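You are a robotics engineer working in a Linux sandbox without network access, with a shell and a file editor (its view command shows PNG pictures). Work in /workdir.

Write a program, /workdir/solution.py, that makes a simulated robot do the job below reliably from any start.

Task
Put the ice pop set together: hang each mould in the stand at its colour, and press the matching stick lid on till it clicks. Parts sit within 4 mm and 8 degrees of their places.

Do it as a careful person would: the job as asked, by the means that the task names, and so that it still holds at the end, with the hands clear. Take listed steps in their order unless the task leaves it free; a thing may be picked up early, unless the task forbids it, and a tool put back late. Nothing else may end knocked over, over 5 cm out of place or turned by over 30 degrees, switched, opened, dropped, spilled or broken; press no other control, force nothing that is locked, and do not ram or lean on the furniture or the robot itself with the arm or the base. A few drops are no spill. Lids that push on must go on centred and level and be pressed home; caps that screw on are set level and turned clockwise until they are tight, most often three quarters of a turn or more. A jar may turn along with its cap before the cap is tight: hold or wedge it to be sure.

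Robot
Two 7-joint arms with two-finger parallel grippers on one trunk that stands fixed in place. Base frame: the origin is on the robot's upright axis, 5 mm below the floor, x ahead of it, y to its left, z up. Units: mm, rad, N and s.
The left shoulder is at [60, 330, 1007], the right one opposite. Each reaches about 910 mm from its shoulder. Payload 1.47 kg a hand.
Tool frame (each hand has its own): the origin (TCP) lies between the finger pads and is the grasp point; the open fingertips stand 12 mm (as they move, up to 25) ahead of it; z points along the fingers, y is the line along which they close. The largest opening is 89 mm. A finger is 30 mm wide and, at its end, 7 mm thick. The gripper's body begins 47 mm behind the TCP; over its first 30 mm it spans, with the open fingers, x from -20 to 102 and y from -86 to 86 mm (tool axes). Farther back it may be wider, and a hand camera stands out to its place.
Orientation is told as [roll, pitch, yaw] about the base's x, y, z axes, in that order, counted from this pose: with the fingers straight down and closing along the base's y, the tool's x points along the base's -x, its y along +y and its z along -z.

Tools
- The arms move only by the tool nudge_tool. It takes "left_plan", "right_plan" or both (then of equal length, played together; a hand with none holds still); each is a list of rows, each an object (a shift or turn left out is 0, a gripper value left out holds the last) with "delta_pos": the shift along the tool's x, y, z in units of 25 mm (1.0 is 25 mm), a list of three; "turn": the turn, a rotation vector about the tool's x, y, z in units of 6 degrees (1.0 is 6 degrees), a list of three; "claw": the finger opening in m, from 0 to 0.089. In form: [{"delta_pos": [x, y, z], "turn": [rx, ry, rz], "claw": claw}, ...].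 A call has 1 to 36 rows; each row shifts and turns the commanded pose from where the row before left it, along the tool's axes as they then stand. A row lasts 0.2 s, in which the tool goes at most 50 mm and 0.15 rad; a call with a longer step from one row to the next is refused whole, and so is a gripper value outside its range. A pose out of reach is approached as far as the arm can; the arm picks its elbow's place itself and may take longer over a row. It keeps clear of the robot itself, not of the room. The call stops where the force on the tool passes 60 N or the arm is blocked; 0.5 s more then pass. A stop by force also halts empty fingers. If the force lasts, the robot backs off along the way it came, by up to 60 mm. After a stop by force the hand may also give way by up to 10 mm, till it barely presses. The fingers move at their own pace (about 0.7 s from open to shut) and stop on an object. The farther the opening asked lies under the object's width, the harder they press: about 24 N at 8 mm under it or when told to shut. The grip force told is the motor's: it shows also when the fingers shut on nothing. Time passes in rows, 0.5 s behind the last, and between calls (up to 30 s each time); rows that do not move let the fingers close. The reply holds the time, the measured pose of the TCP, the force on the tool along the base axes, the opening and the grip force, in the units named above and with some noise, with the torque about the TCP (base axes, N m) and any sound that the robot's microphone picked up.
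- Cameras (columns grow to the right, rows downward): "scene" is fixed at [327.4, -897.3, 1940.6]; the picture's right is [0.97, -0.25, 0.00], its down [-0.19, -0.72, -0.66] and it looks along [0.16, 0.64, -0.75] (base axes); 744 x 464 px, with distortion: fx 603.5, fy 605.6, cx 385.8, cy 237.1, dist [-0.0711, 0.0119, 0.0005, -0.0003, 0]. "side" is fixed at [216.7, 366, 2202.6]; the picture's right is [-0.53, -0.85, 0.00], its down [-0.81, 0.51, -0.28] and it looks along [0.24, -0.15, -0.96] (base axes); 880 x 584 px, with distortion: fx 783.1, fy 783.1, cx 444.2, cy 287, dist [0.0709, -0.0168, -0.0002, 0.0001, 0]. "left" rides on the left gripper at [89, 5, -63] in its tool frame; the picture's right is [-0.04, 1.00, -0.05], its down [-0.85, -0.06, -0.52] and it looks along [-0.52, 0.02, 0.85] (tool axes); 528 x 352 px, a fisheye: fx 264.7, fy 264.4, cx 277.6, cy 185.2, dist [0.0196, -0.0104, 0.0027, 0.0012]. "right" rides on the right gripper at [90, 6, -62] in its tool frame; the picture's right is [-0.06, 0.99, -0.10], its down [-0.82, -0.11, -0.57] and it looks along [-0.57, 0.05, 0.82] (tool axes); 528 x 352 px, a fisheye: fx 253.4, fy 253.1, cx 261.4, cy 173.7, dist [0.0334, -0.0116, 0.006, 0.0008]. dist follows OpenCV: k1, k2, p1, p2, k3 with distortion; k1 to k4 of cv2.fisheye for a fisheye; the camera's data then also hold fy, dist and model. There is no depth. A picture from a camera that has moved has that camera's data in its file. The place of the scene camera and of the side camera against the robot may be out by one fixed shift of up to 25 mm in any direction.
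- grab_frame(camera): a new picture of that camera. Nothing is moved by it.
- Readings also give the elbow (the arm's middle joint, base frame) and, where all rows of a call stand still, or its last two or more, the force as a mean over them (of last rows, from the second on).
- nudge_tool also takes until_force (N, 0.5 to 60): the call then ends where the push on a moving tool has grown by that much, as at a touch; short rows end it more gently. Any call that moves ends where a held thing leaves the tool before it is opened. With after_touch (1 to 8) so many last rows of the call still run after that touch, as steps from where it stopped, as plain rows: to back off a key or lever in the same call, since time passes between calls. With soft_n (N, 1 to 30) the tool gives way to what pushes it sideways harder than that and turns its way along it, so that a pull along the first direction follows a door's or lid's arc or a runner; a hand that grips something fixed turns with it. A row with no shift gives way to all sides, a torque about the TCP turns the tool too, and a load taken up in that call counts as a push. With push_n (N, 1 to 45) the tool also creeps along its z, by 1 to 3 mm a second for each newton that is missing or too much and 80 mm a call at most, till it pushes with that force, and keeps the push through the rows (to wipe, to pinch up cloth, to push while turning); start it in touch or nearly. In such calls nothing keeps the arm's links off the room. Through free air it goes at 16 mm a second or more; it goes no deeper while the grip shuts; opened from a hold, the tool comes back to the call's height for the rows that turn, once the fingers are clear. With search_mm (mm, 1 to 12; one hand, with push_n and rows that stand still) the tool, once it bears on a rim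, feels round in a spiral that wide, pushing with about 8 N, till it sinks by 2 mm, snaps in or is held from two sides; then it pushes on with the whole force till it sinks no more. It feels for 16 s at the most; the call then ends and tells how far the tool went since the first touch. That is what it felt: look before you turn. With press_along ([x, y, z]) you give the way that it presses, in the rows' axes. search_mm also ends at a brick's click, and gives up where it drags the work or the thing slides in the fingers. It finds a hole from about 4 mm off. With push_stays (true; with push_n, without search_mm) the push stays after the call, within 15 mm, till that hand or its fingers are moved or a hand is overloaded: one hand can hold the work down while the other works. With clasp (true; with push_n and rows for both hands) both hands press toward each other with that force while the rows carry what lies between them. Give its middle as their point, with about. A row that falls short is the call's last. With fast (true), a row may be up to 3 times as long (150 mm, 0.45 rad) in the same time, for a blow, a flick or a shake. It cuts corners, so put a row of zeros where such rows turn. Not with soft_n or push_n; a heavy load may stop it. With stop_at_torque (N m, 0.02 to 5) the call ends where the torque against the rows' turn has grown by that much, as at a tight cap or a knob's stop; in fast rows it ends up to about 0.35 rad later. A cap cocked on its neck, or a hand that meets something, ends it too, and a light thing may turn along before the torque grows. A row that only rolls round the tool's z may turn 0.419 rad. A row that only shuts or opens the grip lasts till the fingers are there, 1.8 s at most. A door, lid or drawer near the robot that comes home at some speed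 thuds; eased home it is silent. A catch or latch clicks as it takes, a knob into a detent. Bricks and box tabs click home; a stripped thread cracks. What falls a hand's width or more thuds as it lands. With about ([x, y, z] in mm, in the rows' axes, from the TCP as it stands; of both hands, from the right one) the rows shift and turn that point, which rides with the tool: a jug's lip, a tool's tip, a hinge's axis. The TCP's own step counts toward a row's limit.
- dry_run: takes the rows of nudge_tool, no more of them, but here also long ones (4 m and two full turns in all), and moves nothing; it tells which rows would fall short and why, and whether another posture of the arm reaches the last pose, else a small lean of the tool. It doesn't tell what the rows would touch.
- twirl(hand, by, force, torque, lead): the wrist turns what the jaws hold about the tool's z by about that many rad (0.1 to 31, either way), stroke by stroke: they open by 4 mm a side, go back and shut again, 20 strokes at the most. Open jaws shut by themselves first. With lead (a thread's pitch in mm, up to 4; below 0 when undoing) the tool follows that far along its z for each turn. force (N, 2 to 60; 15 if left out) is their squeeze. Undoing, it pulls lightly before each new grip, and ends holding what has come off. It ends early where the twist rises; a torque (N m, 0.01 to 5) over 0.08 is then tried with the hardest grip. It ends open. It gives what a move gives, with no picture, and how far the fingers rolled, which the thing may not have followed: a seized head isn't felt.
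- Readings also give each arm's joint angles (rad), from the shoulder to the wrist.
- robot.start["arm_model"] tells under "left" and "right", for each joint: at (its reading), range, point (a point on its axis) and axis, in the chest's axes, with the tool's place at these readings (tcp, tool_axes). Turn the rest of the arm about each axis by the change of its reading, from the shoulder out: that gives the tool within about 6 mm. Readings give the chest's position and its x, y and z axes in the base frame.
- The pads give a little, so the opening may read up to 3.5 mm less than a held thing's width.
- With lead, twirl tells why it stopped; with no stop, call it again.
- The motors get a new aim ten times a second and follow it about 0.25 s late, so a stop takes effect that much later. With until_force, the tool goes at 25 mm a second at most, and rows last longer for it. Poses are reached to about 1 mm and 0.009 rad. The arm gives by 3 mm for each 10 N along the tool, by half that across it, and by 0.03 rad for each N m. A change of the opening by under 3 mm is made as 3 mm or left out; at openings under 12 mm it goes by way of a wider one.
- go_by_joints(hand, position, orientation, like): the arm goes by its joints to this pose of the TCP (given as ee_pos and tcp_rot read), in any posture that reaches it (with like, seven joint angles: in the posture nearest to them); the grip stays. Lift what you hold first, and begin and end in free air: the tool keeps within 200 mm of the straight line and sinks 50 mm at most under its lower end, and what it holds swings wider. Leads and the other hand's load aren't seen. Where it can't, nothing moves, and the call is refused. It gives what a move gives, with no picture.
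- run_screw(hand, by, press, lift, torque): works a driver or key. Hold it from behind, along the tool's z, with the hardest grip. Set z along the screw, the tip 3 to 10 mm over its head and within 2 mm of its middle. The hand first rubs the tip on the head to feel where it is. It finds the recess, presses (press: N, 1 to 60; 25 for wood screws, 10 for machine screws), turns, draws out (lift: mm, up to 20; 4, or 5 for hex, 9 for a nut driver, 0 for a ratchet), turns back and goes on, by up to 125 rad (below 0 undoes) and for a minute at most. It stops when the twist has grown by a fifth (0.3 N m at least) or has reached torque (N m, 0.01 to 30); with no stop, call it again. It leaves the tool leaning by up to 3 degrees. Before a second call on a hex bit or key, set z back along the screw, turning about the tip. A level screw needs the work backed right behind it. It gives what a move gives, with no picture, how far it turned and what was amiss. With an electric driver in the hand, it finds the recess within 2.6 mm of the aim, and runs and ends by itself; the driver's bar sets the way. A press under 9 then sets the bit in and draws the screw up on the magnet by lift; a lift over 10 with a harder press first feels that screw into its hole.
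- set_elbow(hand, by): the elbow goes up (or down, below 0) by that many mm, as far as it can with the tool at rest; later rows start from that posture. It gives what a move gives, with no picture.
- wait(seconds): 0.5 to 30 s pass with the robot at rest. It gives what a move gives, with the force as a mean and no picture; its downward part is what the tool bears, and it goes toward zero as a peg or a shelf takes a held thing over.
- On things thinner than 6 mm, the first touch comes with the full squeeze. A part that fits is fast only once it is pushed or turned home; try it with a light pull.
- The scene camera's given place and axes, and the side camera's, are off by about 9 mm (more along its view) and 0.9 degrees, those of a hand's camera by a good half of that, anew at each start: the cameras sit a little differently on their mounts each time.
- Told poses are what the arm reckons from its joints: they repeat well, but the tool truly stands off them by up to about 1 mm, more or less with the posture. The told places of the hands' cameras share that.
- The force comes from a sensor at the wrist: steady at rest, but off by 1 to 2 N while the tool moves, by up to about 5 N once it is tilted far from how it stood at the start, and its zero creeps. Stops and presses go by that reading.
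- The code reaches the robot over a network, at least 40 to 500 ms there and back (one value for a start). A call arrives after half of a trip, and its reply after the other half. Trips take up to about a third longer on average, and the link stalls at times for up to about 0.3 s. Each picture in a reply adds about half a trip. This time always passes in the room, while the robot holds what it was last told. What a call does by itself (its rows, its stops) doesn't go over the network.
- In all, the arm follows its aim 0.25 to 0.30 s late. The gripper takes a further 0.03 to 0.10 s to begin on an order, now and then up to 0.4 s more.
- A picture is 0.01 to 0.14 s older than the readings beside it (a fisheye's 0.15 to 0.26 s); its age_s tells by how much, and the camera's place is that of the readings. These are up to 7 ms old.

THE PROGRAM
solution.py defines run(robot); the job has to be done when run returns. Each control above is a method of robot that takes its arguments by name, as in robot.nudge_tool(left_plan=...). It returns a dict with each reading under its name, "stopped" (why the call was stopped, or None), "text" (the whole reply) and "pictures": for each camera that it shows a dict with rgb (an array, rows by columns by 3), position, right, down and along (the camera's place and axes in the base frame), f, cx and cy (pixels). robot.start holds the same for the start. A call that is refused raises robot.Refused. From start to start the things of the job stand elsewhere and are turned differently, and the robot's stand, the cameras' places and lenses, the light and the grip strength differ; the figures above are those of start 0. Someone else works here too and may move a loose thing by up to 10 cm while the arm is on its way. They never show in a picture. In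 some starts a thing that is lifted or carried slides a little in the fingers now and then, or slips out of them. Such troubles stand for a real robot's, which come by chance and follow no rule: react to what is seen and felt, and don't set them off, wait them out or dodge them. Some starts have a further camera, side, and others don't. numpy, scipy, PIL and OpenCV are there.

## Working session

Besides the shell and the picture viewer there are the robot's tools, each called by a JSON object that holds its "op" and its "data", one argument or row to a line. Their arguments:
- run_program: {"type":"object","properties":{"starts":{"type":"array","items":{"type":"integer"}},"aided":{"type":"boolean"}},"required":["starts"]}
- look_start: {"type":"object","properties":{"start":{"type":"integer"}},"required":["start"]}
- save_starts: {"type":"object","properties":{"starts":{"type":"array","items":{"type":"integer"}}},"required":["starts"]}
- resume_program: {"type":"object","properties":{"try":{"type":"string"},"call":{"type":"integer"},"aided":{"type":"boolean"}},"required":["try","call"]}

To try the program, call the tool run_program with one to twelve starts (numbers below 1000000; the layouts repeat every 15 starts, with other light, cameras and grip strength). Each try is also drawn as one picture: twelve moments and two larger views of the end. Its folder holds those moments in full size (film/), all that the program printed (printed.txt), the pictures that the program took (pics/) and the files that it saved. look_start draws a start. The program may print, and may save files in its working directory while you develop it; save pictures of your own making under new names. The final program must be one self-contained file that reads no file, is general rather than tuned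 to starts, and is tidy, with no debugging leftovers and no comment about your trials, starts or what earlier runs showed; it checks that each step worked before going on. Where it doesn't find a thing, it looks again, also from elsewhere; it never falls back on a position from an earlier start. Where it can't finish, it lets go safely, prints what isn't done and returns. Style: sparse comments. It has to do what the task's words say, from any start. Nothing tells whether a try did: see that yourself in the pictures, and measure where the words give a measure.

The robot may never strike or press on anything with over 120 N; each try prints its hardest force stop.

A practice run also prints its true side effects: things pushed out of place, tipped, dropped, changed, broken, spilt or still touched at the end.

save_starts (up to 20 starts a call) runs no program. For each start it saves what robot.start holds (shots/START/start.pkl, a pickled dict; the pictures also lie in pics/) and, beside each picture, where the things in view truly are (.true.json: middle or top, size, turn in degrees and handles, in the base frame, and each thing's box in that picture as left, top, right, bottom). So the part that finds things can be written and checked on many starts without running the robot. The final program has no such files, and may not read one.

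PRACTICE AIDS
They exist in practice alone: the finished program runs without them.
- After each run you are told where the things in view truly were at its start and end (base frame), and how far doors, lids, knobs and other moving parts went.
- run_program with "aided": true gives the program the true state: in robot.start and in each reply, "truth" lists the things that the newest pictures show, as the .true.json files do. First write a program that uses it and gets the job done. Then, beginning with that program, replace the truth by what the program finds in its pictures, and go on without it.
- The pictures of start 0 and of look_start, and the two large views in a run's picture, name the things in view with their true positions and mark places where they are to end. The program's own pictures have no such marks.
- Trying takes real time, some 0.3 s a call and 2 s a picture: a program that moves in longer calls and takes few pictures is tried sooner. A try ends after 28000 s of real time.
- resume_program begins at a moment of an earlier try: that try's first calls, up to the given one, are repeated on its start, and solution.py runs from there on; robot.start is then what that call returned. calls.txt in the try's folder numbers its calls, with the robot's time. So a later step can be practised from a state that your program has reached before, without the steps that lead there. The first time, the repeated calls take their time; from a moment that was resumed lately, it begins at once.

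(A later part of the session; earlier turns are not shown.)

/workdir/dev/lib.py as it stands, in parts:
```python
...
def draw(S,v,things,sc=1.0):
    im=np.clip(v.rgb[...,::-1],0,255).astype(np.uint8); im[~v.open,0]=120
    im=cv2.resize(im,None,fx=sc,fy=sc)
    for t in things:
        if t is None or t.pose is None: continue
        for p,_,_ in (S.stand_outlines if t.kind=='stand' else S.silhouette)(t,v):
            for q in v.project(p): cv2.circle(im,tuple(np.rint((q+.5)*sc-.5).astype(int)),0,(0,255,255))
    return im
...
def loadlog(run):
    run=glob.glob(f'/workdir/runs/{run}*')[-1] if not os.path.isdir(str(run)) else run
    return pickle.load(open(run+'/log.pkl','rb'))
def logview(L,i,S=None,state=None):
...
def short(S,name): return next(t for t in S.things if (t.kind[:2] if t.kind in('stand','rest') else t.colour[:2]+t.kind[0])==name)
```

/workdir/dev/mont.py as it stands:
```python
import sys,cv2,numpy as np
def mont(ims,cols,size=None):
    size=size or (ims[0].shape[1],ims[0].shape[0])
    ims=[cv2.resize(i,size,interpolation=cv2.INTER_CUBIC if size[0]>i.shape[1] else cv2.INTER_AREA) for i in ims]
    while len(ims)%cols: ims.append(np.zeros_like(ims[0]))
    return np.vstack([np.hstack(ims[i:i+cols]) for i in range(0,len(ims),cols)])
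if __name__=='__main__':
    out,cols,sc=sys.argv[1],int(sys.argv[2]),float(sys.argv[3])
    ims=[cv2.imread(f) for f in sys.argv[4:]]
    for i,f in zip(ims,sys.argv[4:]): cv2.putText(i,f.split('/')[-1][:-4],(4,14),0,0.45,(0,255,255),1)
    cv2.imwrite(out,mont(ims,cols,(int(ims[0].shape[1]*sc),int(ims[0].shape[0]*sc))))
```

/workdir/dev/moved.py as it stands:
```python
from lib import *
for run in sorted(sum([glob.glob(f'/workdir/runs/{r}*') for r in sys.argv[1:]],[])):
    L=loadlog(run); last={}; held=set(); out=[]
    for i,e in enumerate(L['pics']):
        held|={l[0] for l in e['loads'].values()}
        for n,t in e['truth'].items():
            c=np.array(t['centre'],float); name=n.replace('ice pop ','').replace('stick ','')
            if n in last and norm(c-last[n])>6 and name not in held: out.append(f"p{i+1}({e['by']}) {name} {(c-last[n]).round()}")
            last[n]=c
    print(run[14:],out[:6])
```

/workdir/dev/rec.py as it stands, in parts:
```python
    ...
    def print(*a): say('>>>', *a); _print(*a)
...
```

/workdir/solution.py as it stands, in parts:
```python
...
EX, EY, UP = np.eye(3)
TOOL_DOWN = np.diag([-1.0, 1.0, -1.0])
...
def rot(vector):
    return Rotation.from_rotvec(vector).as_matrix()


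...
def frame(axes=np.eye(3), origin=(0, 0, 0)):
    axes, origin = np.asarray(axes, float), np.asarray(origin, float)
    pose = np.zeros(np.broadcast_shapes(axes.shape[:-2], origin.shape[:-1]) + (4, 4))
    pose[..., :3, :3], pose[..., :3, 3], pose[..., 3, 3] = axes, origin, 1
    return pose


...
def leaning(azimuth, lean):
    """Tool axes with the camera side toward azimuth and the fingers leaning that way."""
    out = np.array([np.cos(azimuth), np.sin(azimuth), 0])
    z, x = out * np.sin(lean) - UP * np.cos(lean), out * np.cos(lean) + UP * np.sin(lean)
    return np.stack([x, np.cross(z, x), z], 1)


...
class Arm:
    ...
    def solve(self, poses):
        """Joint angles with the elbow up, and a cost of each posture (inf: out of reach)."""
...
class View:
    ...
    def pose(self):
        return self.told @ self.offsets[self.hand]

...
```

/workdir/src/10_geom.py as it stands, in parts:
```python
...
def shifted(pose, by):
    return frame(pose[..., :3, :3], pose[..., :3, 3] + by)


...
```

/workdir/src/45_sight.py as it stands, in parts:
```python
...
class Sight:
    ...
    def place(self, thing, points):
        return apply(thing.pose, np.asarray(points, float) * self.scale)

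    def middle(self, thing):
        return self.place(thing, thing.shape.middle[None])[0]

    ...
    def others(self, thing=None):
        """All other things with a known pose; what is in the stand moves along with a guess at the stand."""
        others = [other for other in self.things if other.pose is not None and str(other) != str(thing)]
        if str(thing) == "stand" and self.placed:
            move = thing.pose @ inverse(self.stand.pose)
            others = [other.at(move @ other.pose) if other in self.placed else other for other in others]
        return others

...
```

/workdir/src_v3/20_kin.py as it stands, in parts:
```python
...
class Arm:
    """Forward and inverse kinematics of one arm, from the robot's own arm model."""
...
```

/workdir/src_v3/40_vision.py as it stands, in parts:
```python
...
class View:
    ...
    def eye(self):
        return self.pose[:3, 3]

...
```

```bash
cd /workdir/dev && export OMP_NUM_THREADS=1 && python3 moved.py 019 020; cat lib.py
```

```text
019_start305 ['p427(picture) purple lid [ 0. 39.  1.]', 'p446(grasp) peach tin [-18.  -2.   0.]', 'p447(picture) peach tin [-6. -1.  0.]', 'p450(grasp) peach tin [ 19. -20.   0.]', 'p454(grasp) mould stand [23. 21.  0.]']
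019_start312 ['p112(picture) purple lid [-29.  11.   7.]']
019_start314 ['p39(picture) purple lid [-6. -6.  0.]', 'p227(picture) orange lid [ 4. -5.  0.]']
019_start321 []
020_start301 ['p133(picture) orange lid [ 36. -45.   0.]', 'p133(picture) purple lid [ 73. -64.  -5.]', 'p133(picture) green lid [  7. -44.   5.]', 'p133(picture) wooden lid rest [ 28. -47.   0.]']
020_start305 ['p60(picture) orange lid [ 0. -7.  0.]', 'p60(picture) green lid [-2. -6.  0.]', 'p60(picture) pink lid [ 1. -7.  0.]', 'p60(picture) wooden lid rest [ 0. -7.  0.]', 'p64(grasp) mould stand [17.  9.  0.]', 'p98(picture) purple lid [56. 39.  1.]']
020_start308 ['p86(picture) green lid [ 39. -27.   0.]']
020_start321 ['p37(grasp) mould stand [-8. -6. 18.]', 'p38(both_views) mould stand [ 75. -16. -10.]', 'p64(picture) mould stand [-13.   2.   0.]', 'p65(picture) mould stand [-15.  13.   0.]', 'p99(both_views) leaflet [40.  7.  0.]', 'p127(set_down) mould stand [ 41. -36.   0.]']
import sys,glob,pickle,time,os
sys.path.insert(0,'/workdir/dev')
from mont import mont
for _f in sorted(glob.glob('/workdir/src/*.py')): exec(compile(open(_f).read(),_f,'exec'))
np.set_printoptions(precision=2,suppress=True,linewidth=190)
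def toolpose(r, h): return frame(Rotation.from_euler('xyz', r[h + '_tcp_rot']).as_matrix() @ TOOL_DOWN, r[h + '_ee_pos'])
def mkview(e,S): return View(e['reply']['pictures'][e['cam']],e['cam'],toolpose(e['last'],e['cam']),e['last'][e['cam']+'_gripper_width'],S.offsets)
def draw(S,v,things,sc=1.0):
    im=np.clip(v.rgb[...,::-1],0,255).astype(np.uint8); im[~v.open,0]=120
    im=cv2.resize(im,None,fx=sc,fy=sc)
    for t in things:
        if t is None or t.pose is None: continue
        for p,_,_ in (S.stand_outlines if t.kind=='stand' else S.silhouette)(t,v):
            for q in v.project(p): cv2.circle(im,tuple(np.rint((q+.5)*sc-.5).astype(int)),0,(0,255,255))
    return im
def tname(t): return {'stand':'mould stand','rest':'wooden lid rest','mould':t.colour+' ice pop mould','lid':t.colour+' stick lid'}[t.kind]
def terr(S,t,T):
    if t.pose is None or tname(t) not in T: return None
    g=T[tname(t)]; R=t.pose[:3,:3]; tilt=np.degrees(np.arccos(np.clip(R[2,2],-1,1)))
    yaw=np.degrees(np.arctan2(R[1,0],R[0,0])) if tilt<30 else np.degrees(np.arctan2(-R[0,1],R[1,1]))
    return np.r_[S.middle(t)-g['centre'],(yaw-g['yaw']+90)%180-90,tilt-g['tilt']]
def loadfit(s):
    D=pickle.load(open(f'runs/005_start{s}/log.pkl','rb')); S=Sight()
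    off,S.scale,S.table,ps=pickle.load(open(f'runs/005_start{s}/fit.pkl','rb')); S.offsets.update(off)
    for t,(p,o,l) in zip(S.things,ps): t.pose,t.order,t.base=p,o,l
    return D,S
def crop(S,v,t,c,mm=85,px=260,mask=True):
    u=v.project(np.array(c,float)); r=mm*v.focal[0]/norm(c-v.eye); k=px/2/r
    M=np.array([[k,0,px/2-k*u[0]],[0,k,px/2-k*u[1]]])
    im=np.clip(v.rgb[...,::-1]*1.4,0,255).astype(np.uint8); im[~v.open,0]=120
    im=cv2.warpAffine(im,M,(px,px))
    if mask:
        m=cv2.warpAffine(v.masks[t.colour].astype(np.uint8)*255,M,(px,px))>127; im[m&~ndimage.binary_erosion(m)]=(255,255,0)
    if t.pose is not None:
        for p,_,_ in (S.stand_outlines if t.kind=='stand' else S.silhouette)(t,v):
            h=S.hidden(p,t,v.eye)
            for q,hh in zip(v.project(p),h): cv2.circle(im,tuple(np.rint(M@np.r_[q,1]).astype(int)),1,(0,0,255) if hh else (0,255,255),-1)
    return im
def loadlog(run):
    run=glob.glob(f'/workdir/runs/{run}*')[-1] if not os.path.isdir(str(run)) else run
    return pickle.load(open(run+'/log.pkl','rb'))
def logview(L,i,S=None,state=None):
    "picture number i (1-based as in printed.txt); things as known at picture `state`"
    e=L['pics'][i-1]; st=L['pics'][min((state or i),len(L['pics']))-1]
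    if S is None:
        S=Sight(); S.offsets.update(st['cal'][0]); S.scale,S.table=st['cal'][1:]
        for t,(p,o,b) in zip(S.things,st['things']): t.pose,t.order,t.base=p,o,b
        S.placed.update(t for t in S.things if str(t) in st.get('placed',[]))
    p=dict(e['pic']); p['rgb']=cv2.imdecode(p['rgb'],1)
    v=View(p,e['hand'],e['tool'],e['opening'],S.offsets)
    if 'other' in e: v.block(e['other'])
    return S,v
def gname(g): return ('R' if abs(g.pose[2,1])>.5 else 'F' if abs(g.pose[0,1])>.5 else 'E' if g.final else 'T' if g.width>40 else 'S')+str(int(round(g.lean*np.sign(g.pose[2,0]+1e-6))))
def logplanner(L):
    n=12 if L['pics'][6]['hand']=='right' else 16; S0,_=logview(L,n+7); P=Planner(S0,{h:Arm(L['start'],h) for h in HANDS}); P.prepare([logview(L,i,S0)[1] for i in range(1,n+1)]); return P
def short(S,name): return next(t for t in S.things if (t.kind[:2] if t.kind in('stand','rest') else t.colour[:2]+t.kind[0])==name)
```

```bash
cd /workdir && export OMP_NUM_THREADS=1 && sed -n 86,104p runs/020_start308/log.txt | cut -c1-220; cat src/20_kin.py; cd dev; cat > /tmp/a.py <<'E'
from lib import *
L=loadlog('020_start308')
for n,m in L['moves']:
    if 310<n<345: t,q,f,o=m['left']; print(n,t[:3,3],t[:3,2],q,m['right'][0][:3,3])
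a=Arm(L['start'],'left')
print([j['range'] for j in L['start']['arm_model']['left']['joints']] if 'joints' in L['start']['arm_model']['left'] else L['start']['arm_model']['left'])
E
PYTHONPATH=. python3 /tmp/a.py; grep -n '^32[0-9]' ../runs/020_start308/calls.txt | cut -c1-200
```

```text
[290 p74 t487] inspect 1 True  [(0.82, 111)] [-0.5 -0.1  0.1 -0.  -0.  -0. ] err[-0.4  0.6  0.1  8.8 -0.2]
[296 p76 t499] inspect 2 True  [(0.73, 110), (0.72, 281)] [-0.1 -0.   0.2 -0.1  0.2  0.1] err[-1.1 -0.8  0.5 -0.   0.2]
[296 p76 t499] confirm stand True 0.95 [ 0.8  0.1  0.1  0.   0.  -0. ] err[-1.  -1.7  0.5 -0.5  0. ]
[299 p76 t507] hang True [ 0.1 -0.4  0.9 -0.1  0.  -0.2] [-0.3 -0.2  0.4]
[303 p78 t510] seated green mould True 0.84 [ 1.1  0.4  0.7  0.4 -0.1  1.3]
[311 p80 t525] locate pink mould [707.8  89.6 766.5] tilt 95 m0.91 err[-1.2  0.6 -0.5 74.8  0.3]
[311 p80 t525] ROUTE pink mould 20.0 [('left', 'T65', 'table')]
[314 p81 t533] confirm pink mould True 0.94 [ 0.8  0.2  0.4 -0.2  0.2  0.3] err[-1.4 -0.5 -0.5 75.3  0.1]
[317 p81 t538] closed 46.5 [ 0.6 -0.2 -0.2]
[319 p82 t542] inspect 1 False  [(0.16, 103)] [ 0.3 -0.  -0.2  0.  -0.1  0.2] err[-1.3  0.1 -0.3 84.7  0.1]
[320 p82 t542] cannot follow left [ 0.7  0.7 -0.5  1.8  1.9  0.5  2.3]
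[321 p82 t542] cannot follow left [ 0.7  0.7 -0.5  1.8  1.9  0.5  2.3]
[324 p82 t546] cannot follow left [ 1.3  0.8 -1.7  1.5  1.6  1.2  3.1]
[325 p82 t546] cannot follow left [ 1.3  0.8 -1.7  1.5  1.6  1.2  3.1]
[328 p82 t548] cannot follow left [ 1.3  0.8 -1.7  1.5  1.6  1.2  3.1]
[329 p82 t548] cannot follow left [ 1.3  0.8 -1.7  1.5  1.6  1.2  3.1]
[332 p82 t549] cannot follow left [ 1.3  0.8 -1.7  1.5  1.6  1.2  3.1]
[332 p82 t549] >>> Setback: the left hand cannot get to where it is needed.
[332 p82 t549] ROUTE pink mould 7.5 [('left', 'T65', 'table')]
# ---------------------------------------------------------------- kinematics

class Arm:
    """Forward and inverse kinematics of one arm, from the robot's own arm model."""

    def __init__(self, start, hand):
        model = start["arm_model"][hand]
        chest = np.array(start["chest position"], float)
        self.points, self.axes = np.array(model["point"]) + chest, unit(model["axis"])
        self.tool = frame(np.array(model["tool_axes"]).T, model["tcp"] + chest)
        links = self.links(-np.array([model["at"]]))[:, 0]
        self.points = np.array([apply(link, p[None])[0] for link, p in zip(links, self.points)])
        self.axes = np.round([link[:3, :3] @ a for link, a in zip(links, self.axes)])
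        self.tool = links[-1] @ self.tool
        self.tool[:3, :3] = np.round(self.tool[:3, :3])
        self.shoulder = self.points[0]

    def links(self, joints):
        pose, out = frame(), []
        for point, axis, angle in zip(self.points, self.axes, joints.T):
            turn = rot(angle[:, None] * axis)
            pose = pose @ frame(turn, point - turn @ point)
            out.append(pose)
        return np.array(out)

    def forward(self, joints):
        """Tool poses, and spheres (centres, radii) that cover the arm behind the hand."""
        links = self.links(joints)
        elbow, wrist = (apply(links[i], self.points[i][None]) for i in (3, 5))
        bend = apply(links[3], np.array([[self.points[5][0], *self.points[3][1:]]]) + 70 * UP)
        centres = [self.shoulder + (elbow - self.shoulder) * t for t in (0.4, 0.7, 1)]
        centres += [bend + (wrist - bend) * t for t in np.linspace(0, 1, 6)]
        radii = np.array([75, 75, 80, 60, 55, 60, 75, 80, 80.0])
        return links[-1] @ self.tool, np.concatenate(centres, 1), radii

    def solve(self, poses):
        """Joint angles with the elbow up, and a cost of each posture (inf: out of reach)."""
        upper, fore = self.points[3] - self.shoulder, self.points[5] - self.points[3]
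        offset, _, length = abs(self.tool[:3, 3] - self.points[5])
        a, b = norm(upper), norm(fore)
        x, y, z, tcp = (poses[:, None, :3, i] for i in range(4))
        flange = tcp - length * z - self.shoulder
        ahead = unit(flange - z * dot(flange, z)[..., None])
        spin = np.tile(np.radians([0, 4, -4, 10, -10, 18, -18, 28, -28, 42, -42, 60, -60, 85, -85]), 2)
        branch = np.repeat([1, -1], len(spin) // 2)
        u = ahead * np.cos(spin)[:, None] + np.cross(z, ahead) * np.sin(spin)[:, None]
        reach = norm(flange - offset * u)
        line = (flange - offset * u) / reach[..., None]
        d = np.clip(reach, 150, a + b - 1)
        at_shoulder = np.arccos((a * a + d * d - b * b) / (2 * a * d)) + np.arctan2(upper[0], upper[2])
        at_wrist = np.arccos((b * b + d * d - a * a) / (2 * b * d)) - np.arctan2(fore[0], fore[2])
        along, across = dot(line, z), dot(line, u)
        ratio = np.cos(at_wrist) / np.hypot(along, across)
        q6 = np.arctan2(across, along) + branch * np.arccos(np.clip(ratio, -1, 1))
        forearm = np.cos(q6)[..., None] * z + np.sin(q6)[..., None] * u
        hinge, pitch = unit(np.cross(line, forearm)), np.cross(u, z)
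        q5 = np.arctan2(dot(np.cross(hinge, pitch), forearm), dot(hinge, pitch))
        q7 = np.arctan2(-dot(u, y), dot(u, x))
        swivel = np.arccos(np.clip(dot(hinge, unit(np.cross(UP, line))), -1, 1))
        cost = (0.6 * swivel ** 2 + 0.1 * q5 ** 2 + 0.02 * q7 ** 2 + ramp(abs(q7), 2.1, 2.7)
                + 1.5 * ramp(reach, a + b - 55, a + b - 5) ** 2 + 0.5 * ramp(q6, 0.3, -0.5))
        excess = np.max([ratio - 1, (reach - a - b + 5) / 100, (270 - reach) / 100, swivel - 1.0, abs(q5) - 1.9,
                         abs(q7) - 2.7, -0.7 - q6, q6 - 2.6], 0)
        best = np.arange(len(poses)), (cost + (excess > 0) * (100 + 20 * excess)).argmin(1)
        line, hinge, lift = line[best], hinge[best], at_shoulder[best][:, None]
        humerus = line * np.cos(lift) - np.cross(hinge, line) * np.sin(lift)
        level = unit(np.cross(UP, humerus))
        sign = np.where(dot(level, hinge) < 0, -1, 1)
        level *= sign[:, None]
        q1, q2 = np.arctan2(-level[:, 0], level[:, 1]), sign * np.arccos(np.clip(humerus[:, 2], -1, 1))
        q3 = np.arctan2(dot(np.cross(level, hinge), humerus), dot(level, hinge))
        joints = np.stack([q1, q2, q3, (at_shoulder + at_wrist)[best], q5[best], q6[best], q7[best]], 1)
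        return joints * self.axes.sum(1), np.where(excess[best] > 0, np.inf, cost[best])


320:320 542.2 s nudge_tool
321:321 542.3 s grab_frame
322:322 542.8 s dry_run
323:323 542.9 s dry_run
324:324 546.1 s nudge_tool
325:325 546.3 s dry_run
326:326 546.5 s dry_run
327:327 547.6 s nudge_tool
328:328 547.9 s dry_run
329:329 548.0 s dry_runTraceback (most recent call last):
  File "/tmp/a.py", line 1, in <module>
    from lib import *
  File "/workdir/dev/lib.py", line 3, in <module>
    from mont import mont
  File "/workdir/dev/mont.py", line 1, in <module>
    import sys,cv2,numpy as np
ModuleNotFoundError: No module named 'cv2'
```

```bash
cd /workdir/dev && export OMP_NUM_THREADS=1 && cp /tmp/a.py x_a.py && python3 x_a.py
```

```text
313 [674.3 125.3 810.3] [ 0.6  -0.49 -0.63] [ 0.74  0.63 -0.5   1.92  2.1   0.54  2.01] [ 419.3 -569.8 1139.9]
315 [678.  119.8 805.4] [ 0.6  -0.5  -0.63] [ 0.74  0.66 -0.49  1.9   2.11  0.54  2.02] [ 419.4 -569.8 1140. ]
316 [704.5  99.5 778.6] [ 0.6  -0.49 -0.63] [ 0.73  0.8  -0.48  1.75  2.14  0.54  2.06] [ 419.4 -569.8 1140. ]
317 [703.8  99.4 778.8] [ 0.6  -0.49 -0.63] [ 0.73  0.8  -0.48  1.75  2.15  0.53  2.06] [ 419.4 -569.8 1140. ]
318 [716.8 106.9 851.7] [ 0.6  -0.49 -0.63] [ 0.74  0.67 -0.52  1.76  1.9   0.5   2.27] [ 419.4 -569.8 1139.9]
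322 [ 715.4  109.  1170.2] [ 0.6  -0.5  -0.62] [ 1.28  0.84 -1.68  1.52  1.64  1.23  3.06] [ 419.2 -570.2 1140. ]
326 [ 715.4  109.  1170.1] [ 0.6  -0.5  -0.62] [ 1.28  0.84 -1.68  1.52  1.64  1.23  3.06] [ 419.4 -569.8 1140. ]
330 [ 715.4  109.  1170.1] [ 0.6  -0.5  -0.62] [ 1.28  0.84 -1.68  1.52  1.64  1.23  3.06] [ 419.4 -569.8 1140. ]
335 [ 715.4  109.  1170.1] [ 0.6  -0.5  -0.62] [ 1.28  0.84 -1.68  1.52  1.64  1.23  3.06] [ 419.4 -569.8 1140. ]
339 [ 715.4  109.  1170.1] [ 0.6  -0.5  -0.62] [ 1.28  0.84 -1.68  1.52  1.64  1.23  3.06] [ 419.4 -569.8 1140. ]
343 [ 715.4  109.  1170.1] [ 0.6  -0.5  -0.62] [ 1.28  0.84 -1.68  1.52  1.64  1.23  3.06] [ 419.4 -569.8 1140. ]
{'at': [0.59428, -0.588, -0.30089, 2.17032, -0.16616, 1.5399, -2.79584], 'range': [[-3.05433, 3.05433], [-2.02458, 2.05949], [-3.05433, 3.05433], [-0.05236, 3.15905], [-3.05433, 3.05433], [-1.65806, 3.10669], [-3.05433, 3.05433]], 'point': [[60.0, 330.0, 0.0], [60.0, 330.0, 0.0], [-74.7, 421.0, 243.8], [-31.4, 410.5, 271.6], [297.2, 305.3, 337.0], [297.2, 305.3, 337.0], [368.6, 279.5, 239.9]], 'axis': [[0.0, 0.0, -1.0], [0.5599, 0.8286, 0.0], [0.4596, -0.3106, -0.832], [0.3305, 0.9294, -0.1644], [-0.9399, 0.3399, 0.0321], [0.3401, 0.9404, 0.0009], [0.0008, -0.0012, 1.0]], 'slides': [False, False, False, False, False, False, False], 'tcp': [368.4, 279.7, 90.1], 'tool_axes': [[-1.0, 0.0012, 0.0008], [0.0012, 1.0, 0.0012], [-0.0008, 0.0012, -1.0]]}
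```

```bash
cd /workdir && sed -n 324,340p runs/020_start308/calls.txt; cat src/*.py > solution.py; cat >> solution.py <<'E'

def run(robot):
    np.set_printoptions(precision=2, suppress=True, linewidth=200)
    import pickle
    print(robot.start.keys())
    st = robot.start
    def tool(s): return frame(Rotation.from_euler("xyz", s["left_tcp_rot"]).as_matrix() @ TOOL_DOWN, s["left_ee_pos"])
    t = tool(st); print(t, st['left_joint angles'])
    def swing(pose, like=None):
        angles = Rotation.from_matrix(pose[:3, :3] @ TOOL_DOWN).as_euler("xyz")
        k = {} if like is None else dict(like=list(like))
        try:
            r = robot.go_by_joints(hand='left', position=pose[:3, 3].tolist(), orientation=angles.tolist(), **k)
            print('OK', r['left_joint angles'], r['left_ee_pos'], r['left_gripper_width']); return r
        except robot.Refused as e: print('REFUSED', e)
    swing(t, [0.74,0.3,-0.5,1.5,1.2,1.2,2.2])
    roomy = frame(leaning(0, 0), (620, 300, 1170))
    swing(roomy, [0,0.2,0,1.3,0,1.5,0])
    swing(frame(leaning(0, 0), t[:3,3]), [0.3,0.2,0,1.3,0,1.5,0])
    swing(t @ frame(rot(1.0*UP)))
    swing(t @ frame(rot(-1.0*UP)))
    swing(roomy, [0,0.2,0,1.3,0,1.5,0])
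E
```

```text
324 546.1 s nudge_tool
325 546.3 s dry_run
326 546.5 s dry_run
327 547.6 s nudge_tool
328 547.9 s dry_run
329 548.0 s dry_run
330 549.2 s nudge_tool
331 549.4 s dry_run
332 551.4 s dry_run
333 551.5 s dry_run
334 553.0 s nudge_tool
335 553.5 s dry_run
336 553.6 s dry_run
337 554.7 s nudge_tool
338 555.1 s dry_run
339 555.3 s dry_run
340 556.4 s nudge_tool
```

{"op": "resume_program", "data": {
  "try": "020_start308",
  "call": 324
}}

```text
start 308: the program ran to its end; ended at 549 s after 6 calls; force stops 0; side effects: pop mould pink is still touched; picture: runs/021_start308/film.png
truly, at the start (base frame, mm): mould stand middle [816.0, 187.0, 768.0], turned -79.0 degrees; orange ice pop mould middle [556.0, 591.0, 773.0], turned -28.0 degrees; purple ice pop mould middle [607.0, 393.0, 773.0], turned -98.0 degrees; green ice pop mould middle [661.0, 281.0, 773.0], turned 32.0 degrees; pink ice pop mould middle [701.0, 195.0, 773.0], turned 110.0 degrees; orange stick lid middle [698.0, -43.0, 797.0], turned 119.0 degrees; purple stick lid middle [597.0, 48.0, 753.0], turned 125.0 degrees; green stick lid middle [715.0, -213.0, 745.0], turned -126.0 degrees; pink stick lid middle [671.0, 6.0, 797.0], turned 125.0 degrees; wooden lid rest middle [684.0, -19.0, 763.0], turned -61.0 degrees
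truly, at the end (base frame, mm): mould stand middle [817.0, 187.0, 768.0], turned -79.0 degrees; orange ice pop mould middle [802.0, 271.0, 782.0], turned 101.0 degrees; purple ice pop mould middle [811.0, 216.0, 782.0], turned -80.0 degrees; green ice pop mould middle [823.0, 159.0, 782.0], turned -79.0 degrees; pink ice pop mould middle [722.0, 104.0, 1156.0], turned 88.0 degrees; orange stick lid middle [698.0, -44.0, 797.0], turned 119.0 degrees; purple stick lid middle [598.0, 48.0, 753.0], turned 125.0 degrees; green stick lid middle [715.0, -213.0, 745.0], turned -126.0 degrees; pink stick lid middle [670.0, 6.0, 797.0], turned 124.0 degrees; wooden lid rest middle [684.0, -19.0, 763.0], turned -61.0 degrees
dict_keys(['stopped', 'text', 'clock', 'left_ee_pos', 'left_tcp_rot', 'left_wrist_force', 'left_wrist_torque', 'left_gripper_width', 'left_grip_force', 'left_joint angles', 'left_elbow', 'right_ee_pos', 'right_tcp_rot', 'right_wrist_force', 'right_wrist_torque', 'right_gripper_width', 'right_grip_force', 'right_joint angles', 'right_elbow', "left joints allow a turn about the tool's z of", 'chest position', 'chest axes', 'pictures', 'arm_model'])
[[  -0.79   -0.08    0.6   715.3 ]
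 [  -0.46    0.73   -0.5   109.1 ]
 [  -0.4    -0.68   -0.62 1169.9 ]
 [   0.      0.      0.      1.  ]] [1.278, 0.843, -1.682, 1.522, 1.637, 1.232, 3.056]
OK [1.29, 0.654, -1.501, 1.527, 1.433, 1.047, 3.065] [714.8, 108.2, 1170.7] 46.5
REFUSED it found no way there; nothing moved
REFUSED it found no way there; nothing moved
OK [0.836, 0.257, -0.672, 1.567, 0.873, 0.679, 2.225] [715.3, 109.2, 1169.6] 46.5
REFUSED it found no way there; nothing moved
REFUSED it found no way there; nothing moved
```

```bash
cd /workdir && grep -n -A8 'def leaning' src/10_geom.py; cat src/*.py > solution.py; cat >> solution.py <<'E'

def run(robot):
    np.set_printoptions(precision=2, suppress=True, linewidth=200)
    st = dict(robot.start)
    def tool(s): return frame(Rotation.from_euler("xyz", s["left_tcp_rot"]).as_matrix() @ TOOL_DOWN, s["left_ee_pos"])
    t = tool(st); arm = Arm(st, 'left')
    def swing(tag, pose, like=True):
        angles = Rotation.from_matrix(pose[:3, :3] @ TOOL_DOWN).as_euler("xyz")
        q, c = arm.solve(pose[None])
        k = dict(like=q[0].tolist()) if like else {}
        try:
            r = robot.go_by_joints(hand='left', position=pose[:3, 3].tolist(), orientation=angles.tolist(), **k); st.update(r)
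            print(tag, 'OK', q, c, r['left_joint angles'], r['left_ee_pos'], r['left_gripper_width']); return r
        except robot.Refused as e: print(tag, 'REFUSED', q, c, e)
    roomy = frame(leaning(0, 0), (620, 300, 1170))
    swing('nolike', roomy, False)
    swing('roomy lower', shifted(roomy, -100 * UP))
    swing('roomy higher', shifted(roomy, 80 * UP))
    down = frame(swing_axes(t), t[:3, 3])
    swing('down', down)
    swing('roomy', roomy)
    swing('turn', tool(st) @ frame(rot(2.0*UP)))
    swing('turn', tool(st) @ frame(rot(2.0*UP)))
    swing('turn', tool(st) @ frame(rot(2.0*UP)))
def swing_axes(t): return swing(t[:3, 2], -UP) @ t[:3, :3]
E
```

```text
100:def leaning(azimuth, lean):
101-    """Tool axes with the camera side toward azimuth and the fingers leaning that way."""
102-    out = np.array([np.cos(azimuth), np.sin(azimuth), 0])
103-    z, x = out * np.sin(lean) - UP * np.cos(lean), out * np.cos(lean) + UP * np.sin(lean)
104-    return np.stack([x, np.cross(z, x), z], 1)
105-
106-
107-def straight(a, b):
108-    """Poses along the line from a to the place of b."""
```

{"op": "resume_program", "data": {
  "try": "020_start308",
  "call": 324
}}

```text
start 308: the program ran to its end; ended at 556 s after 8 calls; force stops 0; side effects: pop mould pink is still touched; picture: runs/022_start308/film.png
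truly, at the start (base frame, mm): mould stand middle [816.0, 187.0, 768.0], turned -79.0 degrees; orange ice pop mould middle [556.0, 591.0, 773.0], turned -28.0 degrees; purple ice pop mould middle [607.0, 393.0, 773.0], turned -98.0 degrees; green ice pop mould middle [661.0, 281.0, 773.0], turned 32.0 degrees; pink ice pop mould middle [701.0, 195.0, 773.0], turned 110.0 degrees; orange stick lid middle [698.0, -43.0, 797.0], turned 119.0 degrees; purple stick lid middle [597.0, 48.0, 753.0], turned 125.0 degrees; green stick lid middle [715.0, -213.0, 745.0], turned -126.0 degrees; pink stick lid middle [671.0, 6.0, 797.0], turned 125.0 degrees; wooden lid rest middle [684.0, -19.0, 763.0], turned -61.0 degrees
truly, at the end (base frame, mm): mould stand middle [817.0, 187.0, 768.0], turned -79.0 degrees; orange ice pop mould middle [802.0, 271.0, 782.0], turned 101.0 degrees; purple ice pop mould middle [811.0, 216.0, 782.0], turned -80.0 degrees; green ice pop mould middle [823.0, 159.0, 782.0], turned -79.0 degrees; pink ice pop mould middle [721.0, 97.0, 1160.0], turned 110.0 degrees; orange stick lid middle [698.0, -44.0, 797.0], turned 119.0 degrees; purple stick lid middle [598.0, 48.0, 753.0], turned 125.0 degrees; green stick lid middle [715.0, -213.0, 745.0], turned -126.0 degrees; pink stick lid middle [670.0, 6.0, 797.0], turned 124.0 degrees; wooden lid rest middle [684.0, -19.0, 763.0], turned -61.0 degrees
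nolike REFUSED [[ 0.05  0.47 -0.    0.81  0.    1.86  0.05]] [1.02] it found no way there; nothing moved
roomy lower REFUSED [[ 0.05  0.3   0.    1.36 -0.    1.48  0.05]] [0.] it found no way there; nothing moved
roomy higher REFUSED [[ 0.05  0.54  0.    0.51 -0.    2.09  0.05]] [inf] it found no way there; nothing moved
down REFUSED [[ 0.22  0.76  0.34  0.51 -0.24  1.89 -2.4 ]] [inf] it found no way there; nothing moved
roomy REFUSED [[ 0.05  0.47 -0.    0.81  0.    1.86  0.05]] [1.02] it found no way there; nothing moved
turn OK [[-0.07  0.21  0.38  1.6   0.51  0.55  1.42]] [0.07] [-0.033, 0.213, 0.335, 1.602, 0.522, 0.55, 1.414] [715.5, 108.8, 1169.8] 46.5
turn OK [[-0.07  0.22  0.37  1.6   0.51  0.55 -0.58]] [0.04] [-0.129, 0.22, 0.445, 1.607, 0.48, 0.538, -0.559] [715.2, 108.7, 1169.9] 46.5
turn OK [[-0.78  0.5   1.29  1.62 -0.27  0.5  -2.08]] [0.28] [-0.785, 0.501, 1.295, 1.62, -0.281, 0.503, -2.082] [715.4, 108.7, 1170.2] 46.5
```

```bash
cd /workdir && export OMP_NUM_THREADS=1 && grep -E ' p(12[6-9]|13[0-4]) ' runs/020_start301/log.txt | cut -c1-220; echo; grep -E ' p(5[4-9]|6[0-9]) ' runs/020_start305/log.txt | cut -c1-220; echo;  grep -E ' p(3[2-8]) ' runs/020_start321/log.txt | cut -c1-220; cd dev; sed -i 's/out\[:6\]/*out[:14],sep="\\n   "/' moved.py; python3 moved.py 020_start305
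```

```text
[495 p126 t876] inspect 1 True  [(0.58, 154)] [-0.2 -0.  -0.   0.  -0.   0.2] err[ 0.1 -0.7  0.8 -2.5 -0.4]
[501 p128 t886] inspect 2 True  [(0.53, 154), (0.73, 289)] [-0.9  0.  -0.2  0.   0.1  0.2] err[-0.3 -0.3  0.4 -0.4 -0.8]
[501 p128 t886] confirm stand True 0.93 [-0.2  0.  -0.   0.   0.   0.1] err[-0.2 -1.3  0.9  0.5  0. ]
[505 p130 t892] inspect 2 True  [(0.6, 154), (0.52, 322)] [ 0.2 -0.  -0.   0.   0.   0.1] err[ 0.3 -1.6  2.1 -0.3 -0.8]
[505 p130 t892] confirm stand True 0.95 [-0.2  0.2 -0.  -0.   0.  -0.1] err[-0.2 -1.   0.9  0.4  0. ]
[515 p130 t904] heard snap
[516 p130 t906] press True 2.2:1/0 1.9:6/0 1.7:11/3 1.4:14/4 0.9:19/4*
[526 p132 t920] locate purple lid [625.7  39.4 772.7] tilt 78 m0.85 err[-0.3 -0.6  0.7  0.4  0.5]
[526 p132 t920] DRAG purple lid ('left', array([105.7, -61. ,   0. ]), np.float64(19.0)) [625.7  39.4 772.7]
[526 p132 t920] tight path left [  6.6  66.1 201.3] [80.   6.6]
[531 p132 t941] drawn [ 4.2  5.3 54.4][-0.4  0.4 -0.2] [-0.  -0.5 -0.3][-0.4  0.7 -0.3]

[221 p54 t358] FIND orange mould [ 734.2 -322.4  792.8] tilt 1 m0.76 err[-1.8  0.6 -0.2 -0.8  1.5]
[221 p54 t358] FIND purple mould [ 631.1 -227.6  766.1] tilt 82 m0.86 err[-0.9  0.4  0.1 12.5 -0.2]
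[227 p56 t368] locate purple mould [ 631.4 -227.5  766.7] tilt 81 m0.88 err[-0.6  0.5  0.7 12.1 -1. ]
[227 p56 t368] locate purple mould [ 631.4 -227.5  766.7] tilt 81 m0.88 err[-0.6  0.5  0.7 12.1 -1. ]
[227 p56 t368] DRAG purple mould ('right', array([23. , 39.8,  0. ]), np.float64(19.0)) [ 631.4 -227.5  766.7]
[227 p56 t368] tight path right [  9.   66.  -13.4] [40.4  9. ]
[232 p56 t385] drawn [ 3.   5.7 54.1][-0.5  0.2 -0.3] [0.3 0.3 0.5][-0.3  0.2 -0.6]
[241 p59 t400] FIND purple mould [ 645.8 -202.8  765.1] tilt 85 m0.75 err[-1.2 -0.8 -0.9 -1.5  2.9]
[241 p59 t400] locate purple mould [ 645.8 -202.8  765.1] tilt 85 m0.75 err[-1.2 -0.8 -0.9 -1.5  2.9]
[241 p59 t400] ROUTE purple mould 48.6 [('right', 'T65', 'table')]
[241 p59 t400] DRAG purple mould ('right', array([ 43.5, -75.3,   0. ]), np.float64(19.0)) [ 645.8 -202.8  765.1]
[246 p59 t420] drawn [-5.1 -3.6 53.9][-0.4  0.1 -0.4] [-0.3 -0.3  0.1][-0.3  0.1 -0.5]
[255 p62 t434] FIND orange lid [ 517.8 -315.   814.7] tilt 2 m0.77 err[-1.2 -1.  -1.3 -0.5  2.4]
[255 p62 t434] FIND pink lid [ 538.5 -262.3  815. ] tilt 1 m0.85 err[-0.5 -0.3 -1.  -0.5  0.9]
[255 p62 t434] FIND purple mould [ 692. -251.  763.] tilt 86 m0.78 err[-1.  -0.  -2.   1.8  1.5]
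[255 p62 t434] locate purple mould [ 692. -251.  763.] tilt 86 m0.78 err[-1.  -0.  -2.   1.8  1.5]
[255 p62 t434] ROUTE purple mould 43.4 [('right', 'E70', 'table')]
[255 p62 t434] DRAG purple mould None [ 692. -251.  763.]
[255 p62 t434] tight path right [-4.5 53.1 31. ] [80.  -4.5]
[258 p63 t447] confirm purple mould True 0.66 [ 0.1  1.2  0.3  1.5 -0.1 -0.4] err[-1.2  0.  -2.   0.3  1.5]
[261 p63 t453] closed 50.8 [-0.3  0.  -0.1]
[263 p64 t458] inspect 1 True  [(0.68, 159)] [ 0.6  0.  -0.3  0.2  1.4  0.9] err[-1.  -1.  -1.4 -3.4  0.2]
[266 p65 t466] inspect 1 True  [(0.8, 159)] [ 0.4  0.5 -0.1 -0.  -0.  -0.1] err[ 0.6 -0.4 -0.  -0.1 -0.8]
[281 p68 t493] FIND stand [ 759.2 -177.8  787.4] tilt 0 m0.82 err[ 0.2  1.2  0.4 -0.1  0. ]
[281 p68 t493] FIND rest [ 529.4 -288.   782.3] tilt 0 m0.87 err[ 0.4 -0.   0.3  0.   0. ]
[281 p68 t493] FIND purple mould [579.1  40.5 792.8] tilt 1 m0.81 err[ 0.1  0.5 -0.2 -0.7  1.2]
[281 p68 t493] locate purple mould [579.1  40.1 792.8] tilt 0 m0.80 err[ 0.1  0.1 -0.2 -1.   0. ]
[281 p68 t493] ROUTE purple mould 0.5 [('right', 'F20', 'goal')]
[286 p69 t504] confirm purple mould True 0.98 [ 0.8 -0.8 -0.  -0.  -0.   0.3] err[ 0.1  1.3 -0.2 -0.7  0. ]
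[289 p69 t509] closed 26.4 [-0.4  0.1 -0.2]

[120 p33 t216] FIND purple mould [596.6  -9.7 746.7] tilt 87 m0.90 err[ -0.4  -0.7  -1.3 -74.4   0.4]
[128 p35 t230] locate purple mould [596.4  -9.8 747.9] tilt 88 m0.87 err[ -0.6  -0.8  -0.1 -74.6   1. ]
[128 p35 t230] locate purple mould [596.4  -9.8 747.9] tilt 88 m0.87 err[ -0.6  -0.8  -0.1 -74.6   1. ]
[128 p35 t230] DRAG purple mould None [596.4  -9.8 747.9]
[128 p35 t230] ROUTE purple mould 6.9 [('right', 'E70', 'goal')]
[131 p36 t239] confirm purple mould True 0.83 [ 0.2 -0.9  1.2 -1.1  0.1  0.4] err[ -1.7  -1.2  -0.4 -73.4   1. ]
[134 p36 t244] closed 48.3 [-0.1 -0.2  0.5]
[136 p37 t249] inspect 1 True SLID [(0.63, 171)] [-31.8  -0.5   0.3   0.   23.1   1. ] err[  3.7   1.4  -2.1 -23.2   0.1]
[136 p37 t249] tight path right [ -5.   57.6 128.6] [-5.  25.7]
020_start305
   p60(picture) orange lid [ 0. -7.  0.]
   p60(picture) green lid [-2. -6.  0.]
   p60(picture) pink lid [ 1. -7.  0.]
   p60(picture) wooden lid rest [ 0. -7.  0.]
   p64(grasp) mould stand [17.  9.  0.]
   p98(picture) purple lid [56. 39.  1.]
   p133(grasp) mould stand [15.  9.  0.]
```

```bash
cd /workdir/dev && export OMP_NUM_THREADS=1 && cat > top.py <<'E'
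from lib import *
def top(S,c,extra=(),r=170,px=420,axes=(0,1),R=np.eye(3)):
    im=np.full((px,px,3),255,np.uint8); k=px/2/r
    col={'white':(90,90,90),'wood':(40,100,160),'orange':(0,140,255),'purple':(200,0,130),'green':(0,170,0),'pink':(180,105,255)}
    def P(p): p=(p-c)@R; return int(px/2+k*p[axes[0]]),int(px/2-k*p[axes[1]])
    for t in S.others():
        for p in S.place(t,t.shape.skin): cv2.circle(im,P(p),1,col[t.colour],-1)
    for pts,cl in extra:
        for p in pts: cv2.circle(im,P(p[:3]),max(1,int(k*p[3])) if len(p)>3 else 1,cl,1)
    return im
if __name__=='__main__':
    ims=[]
    for a in sys.argv[1:]:
        run,i,name=a.split(':'); L=loadlog(run); S,v=logview(L,int(i),state=int(i)); t=short(S,name)
        ims+= [top(S,S.middle(t)), cv2.resize(draw(S,v,[t]),(630,420))]
    cv2.imwrite('/workdir/view/a.png',np.vstack([np.hstack(ims[i:i+2]) for i in range(0,len(ims),2)]))
E
python3 top.py 020_start301:132:pul 020_start321:36:pum 020_start305:63:pum
```

```text
(no output)
```

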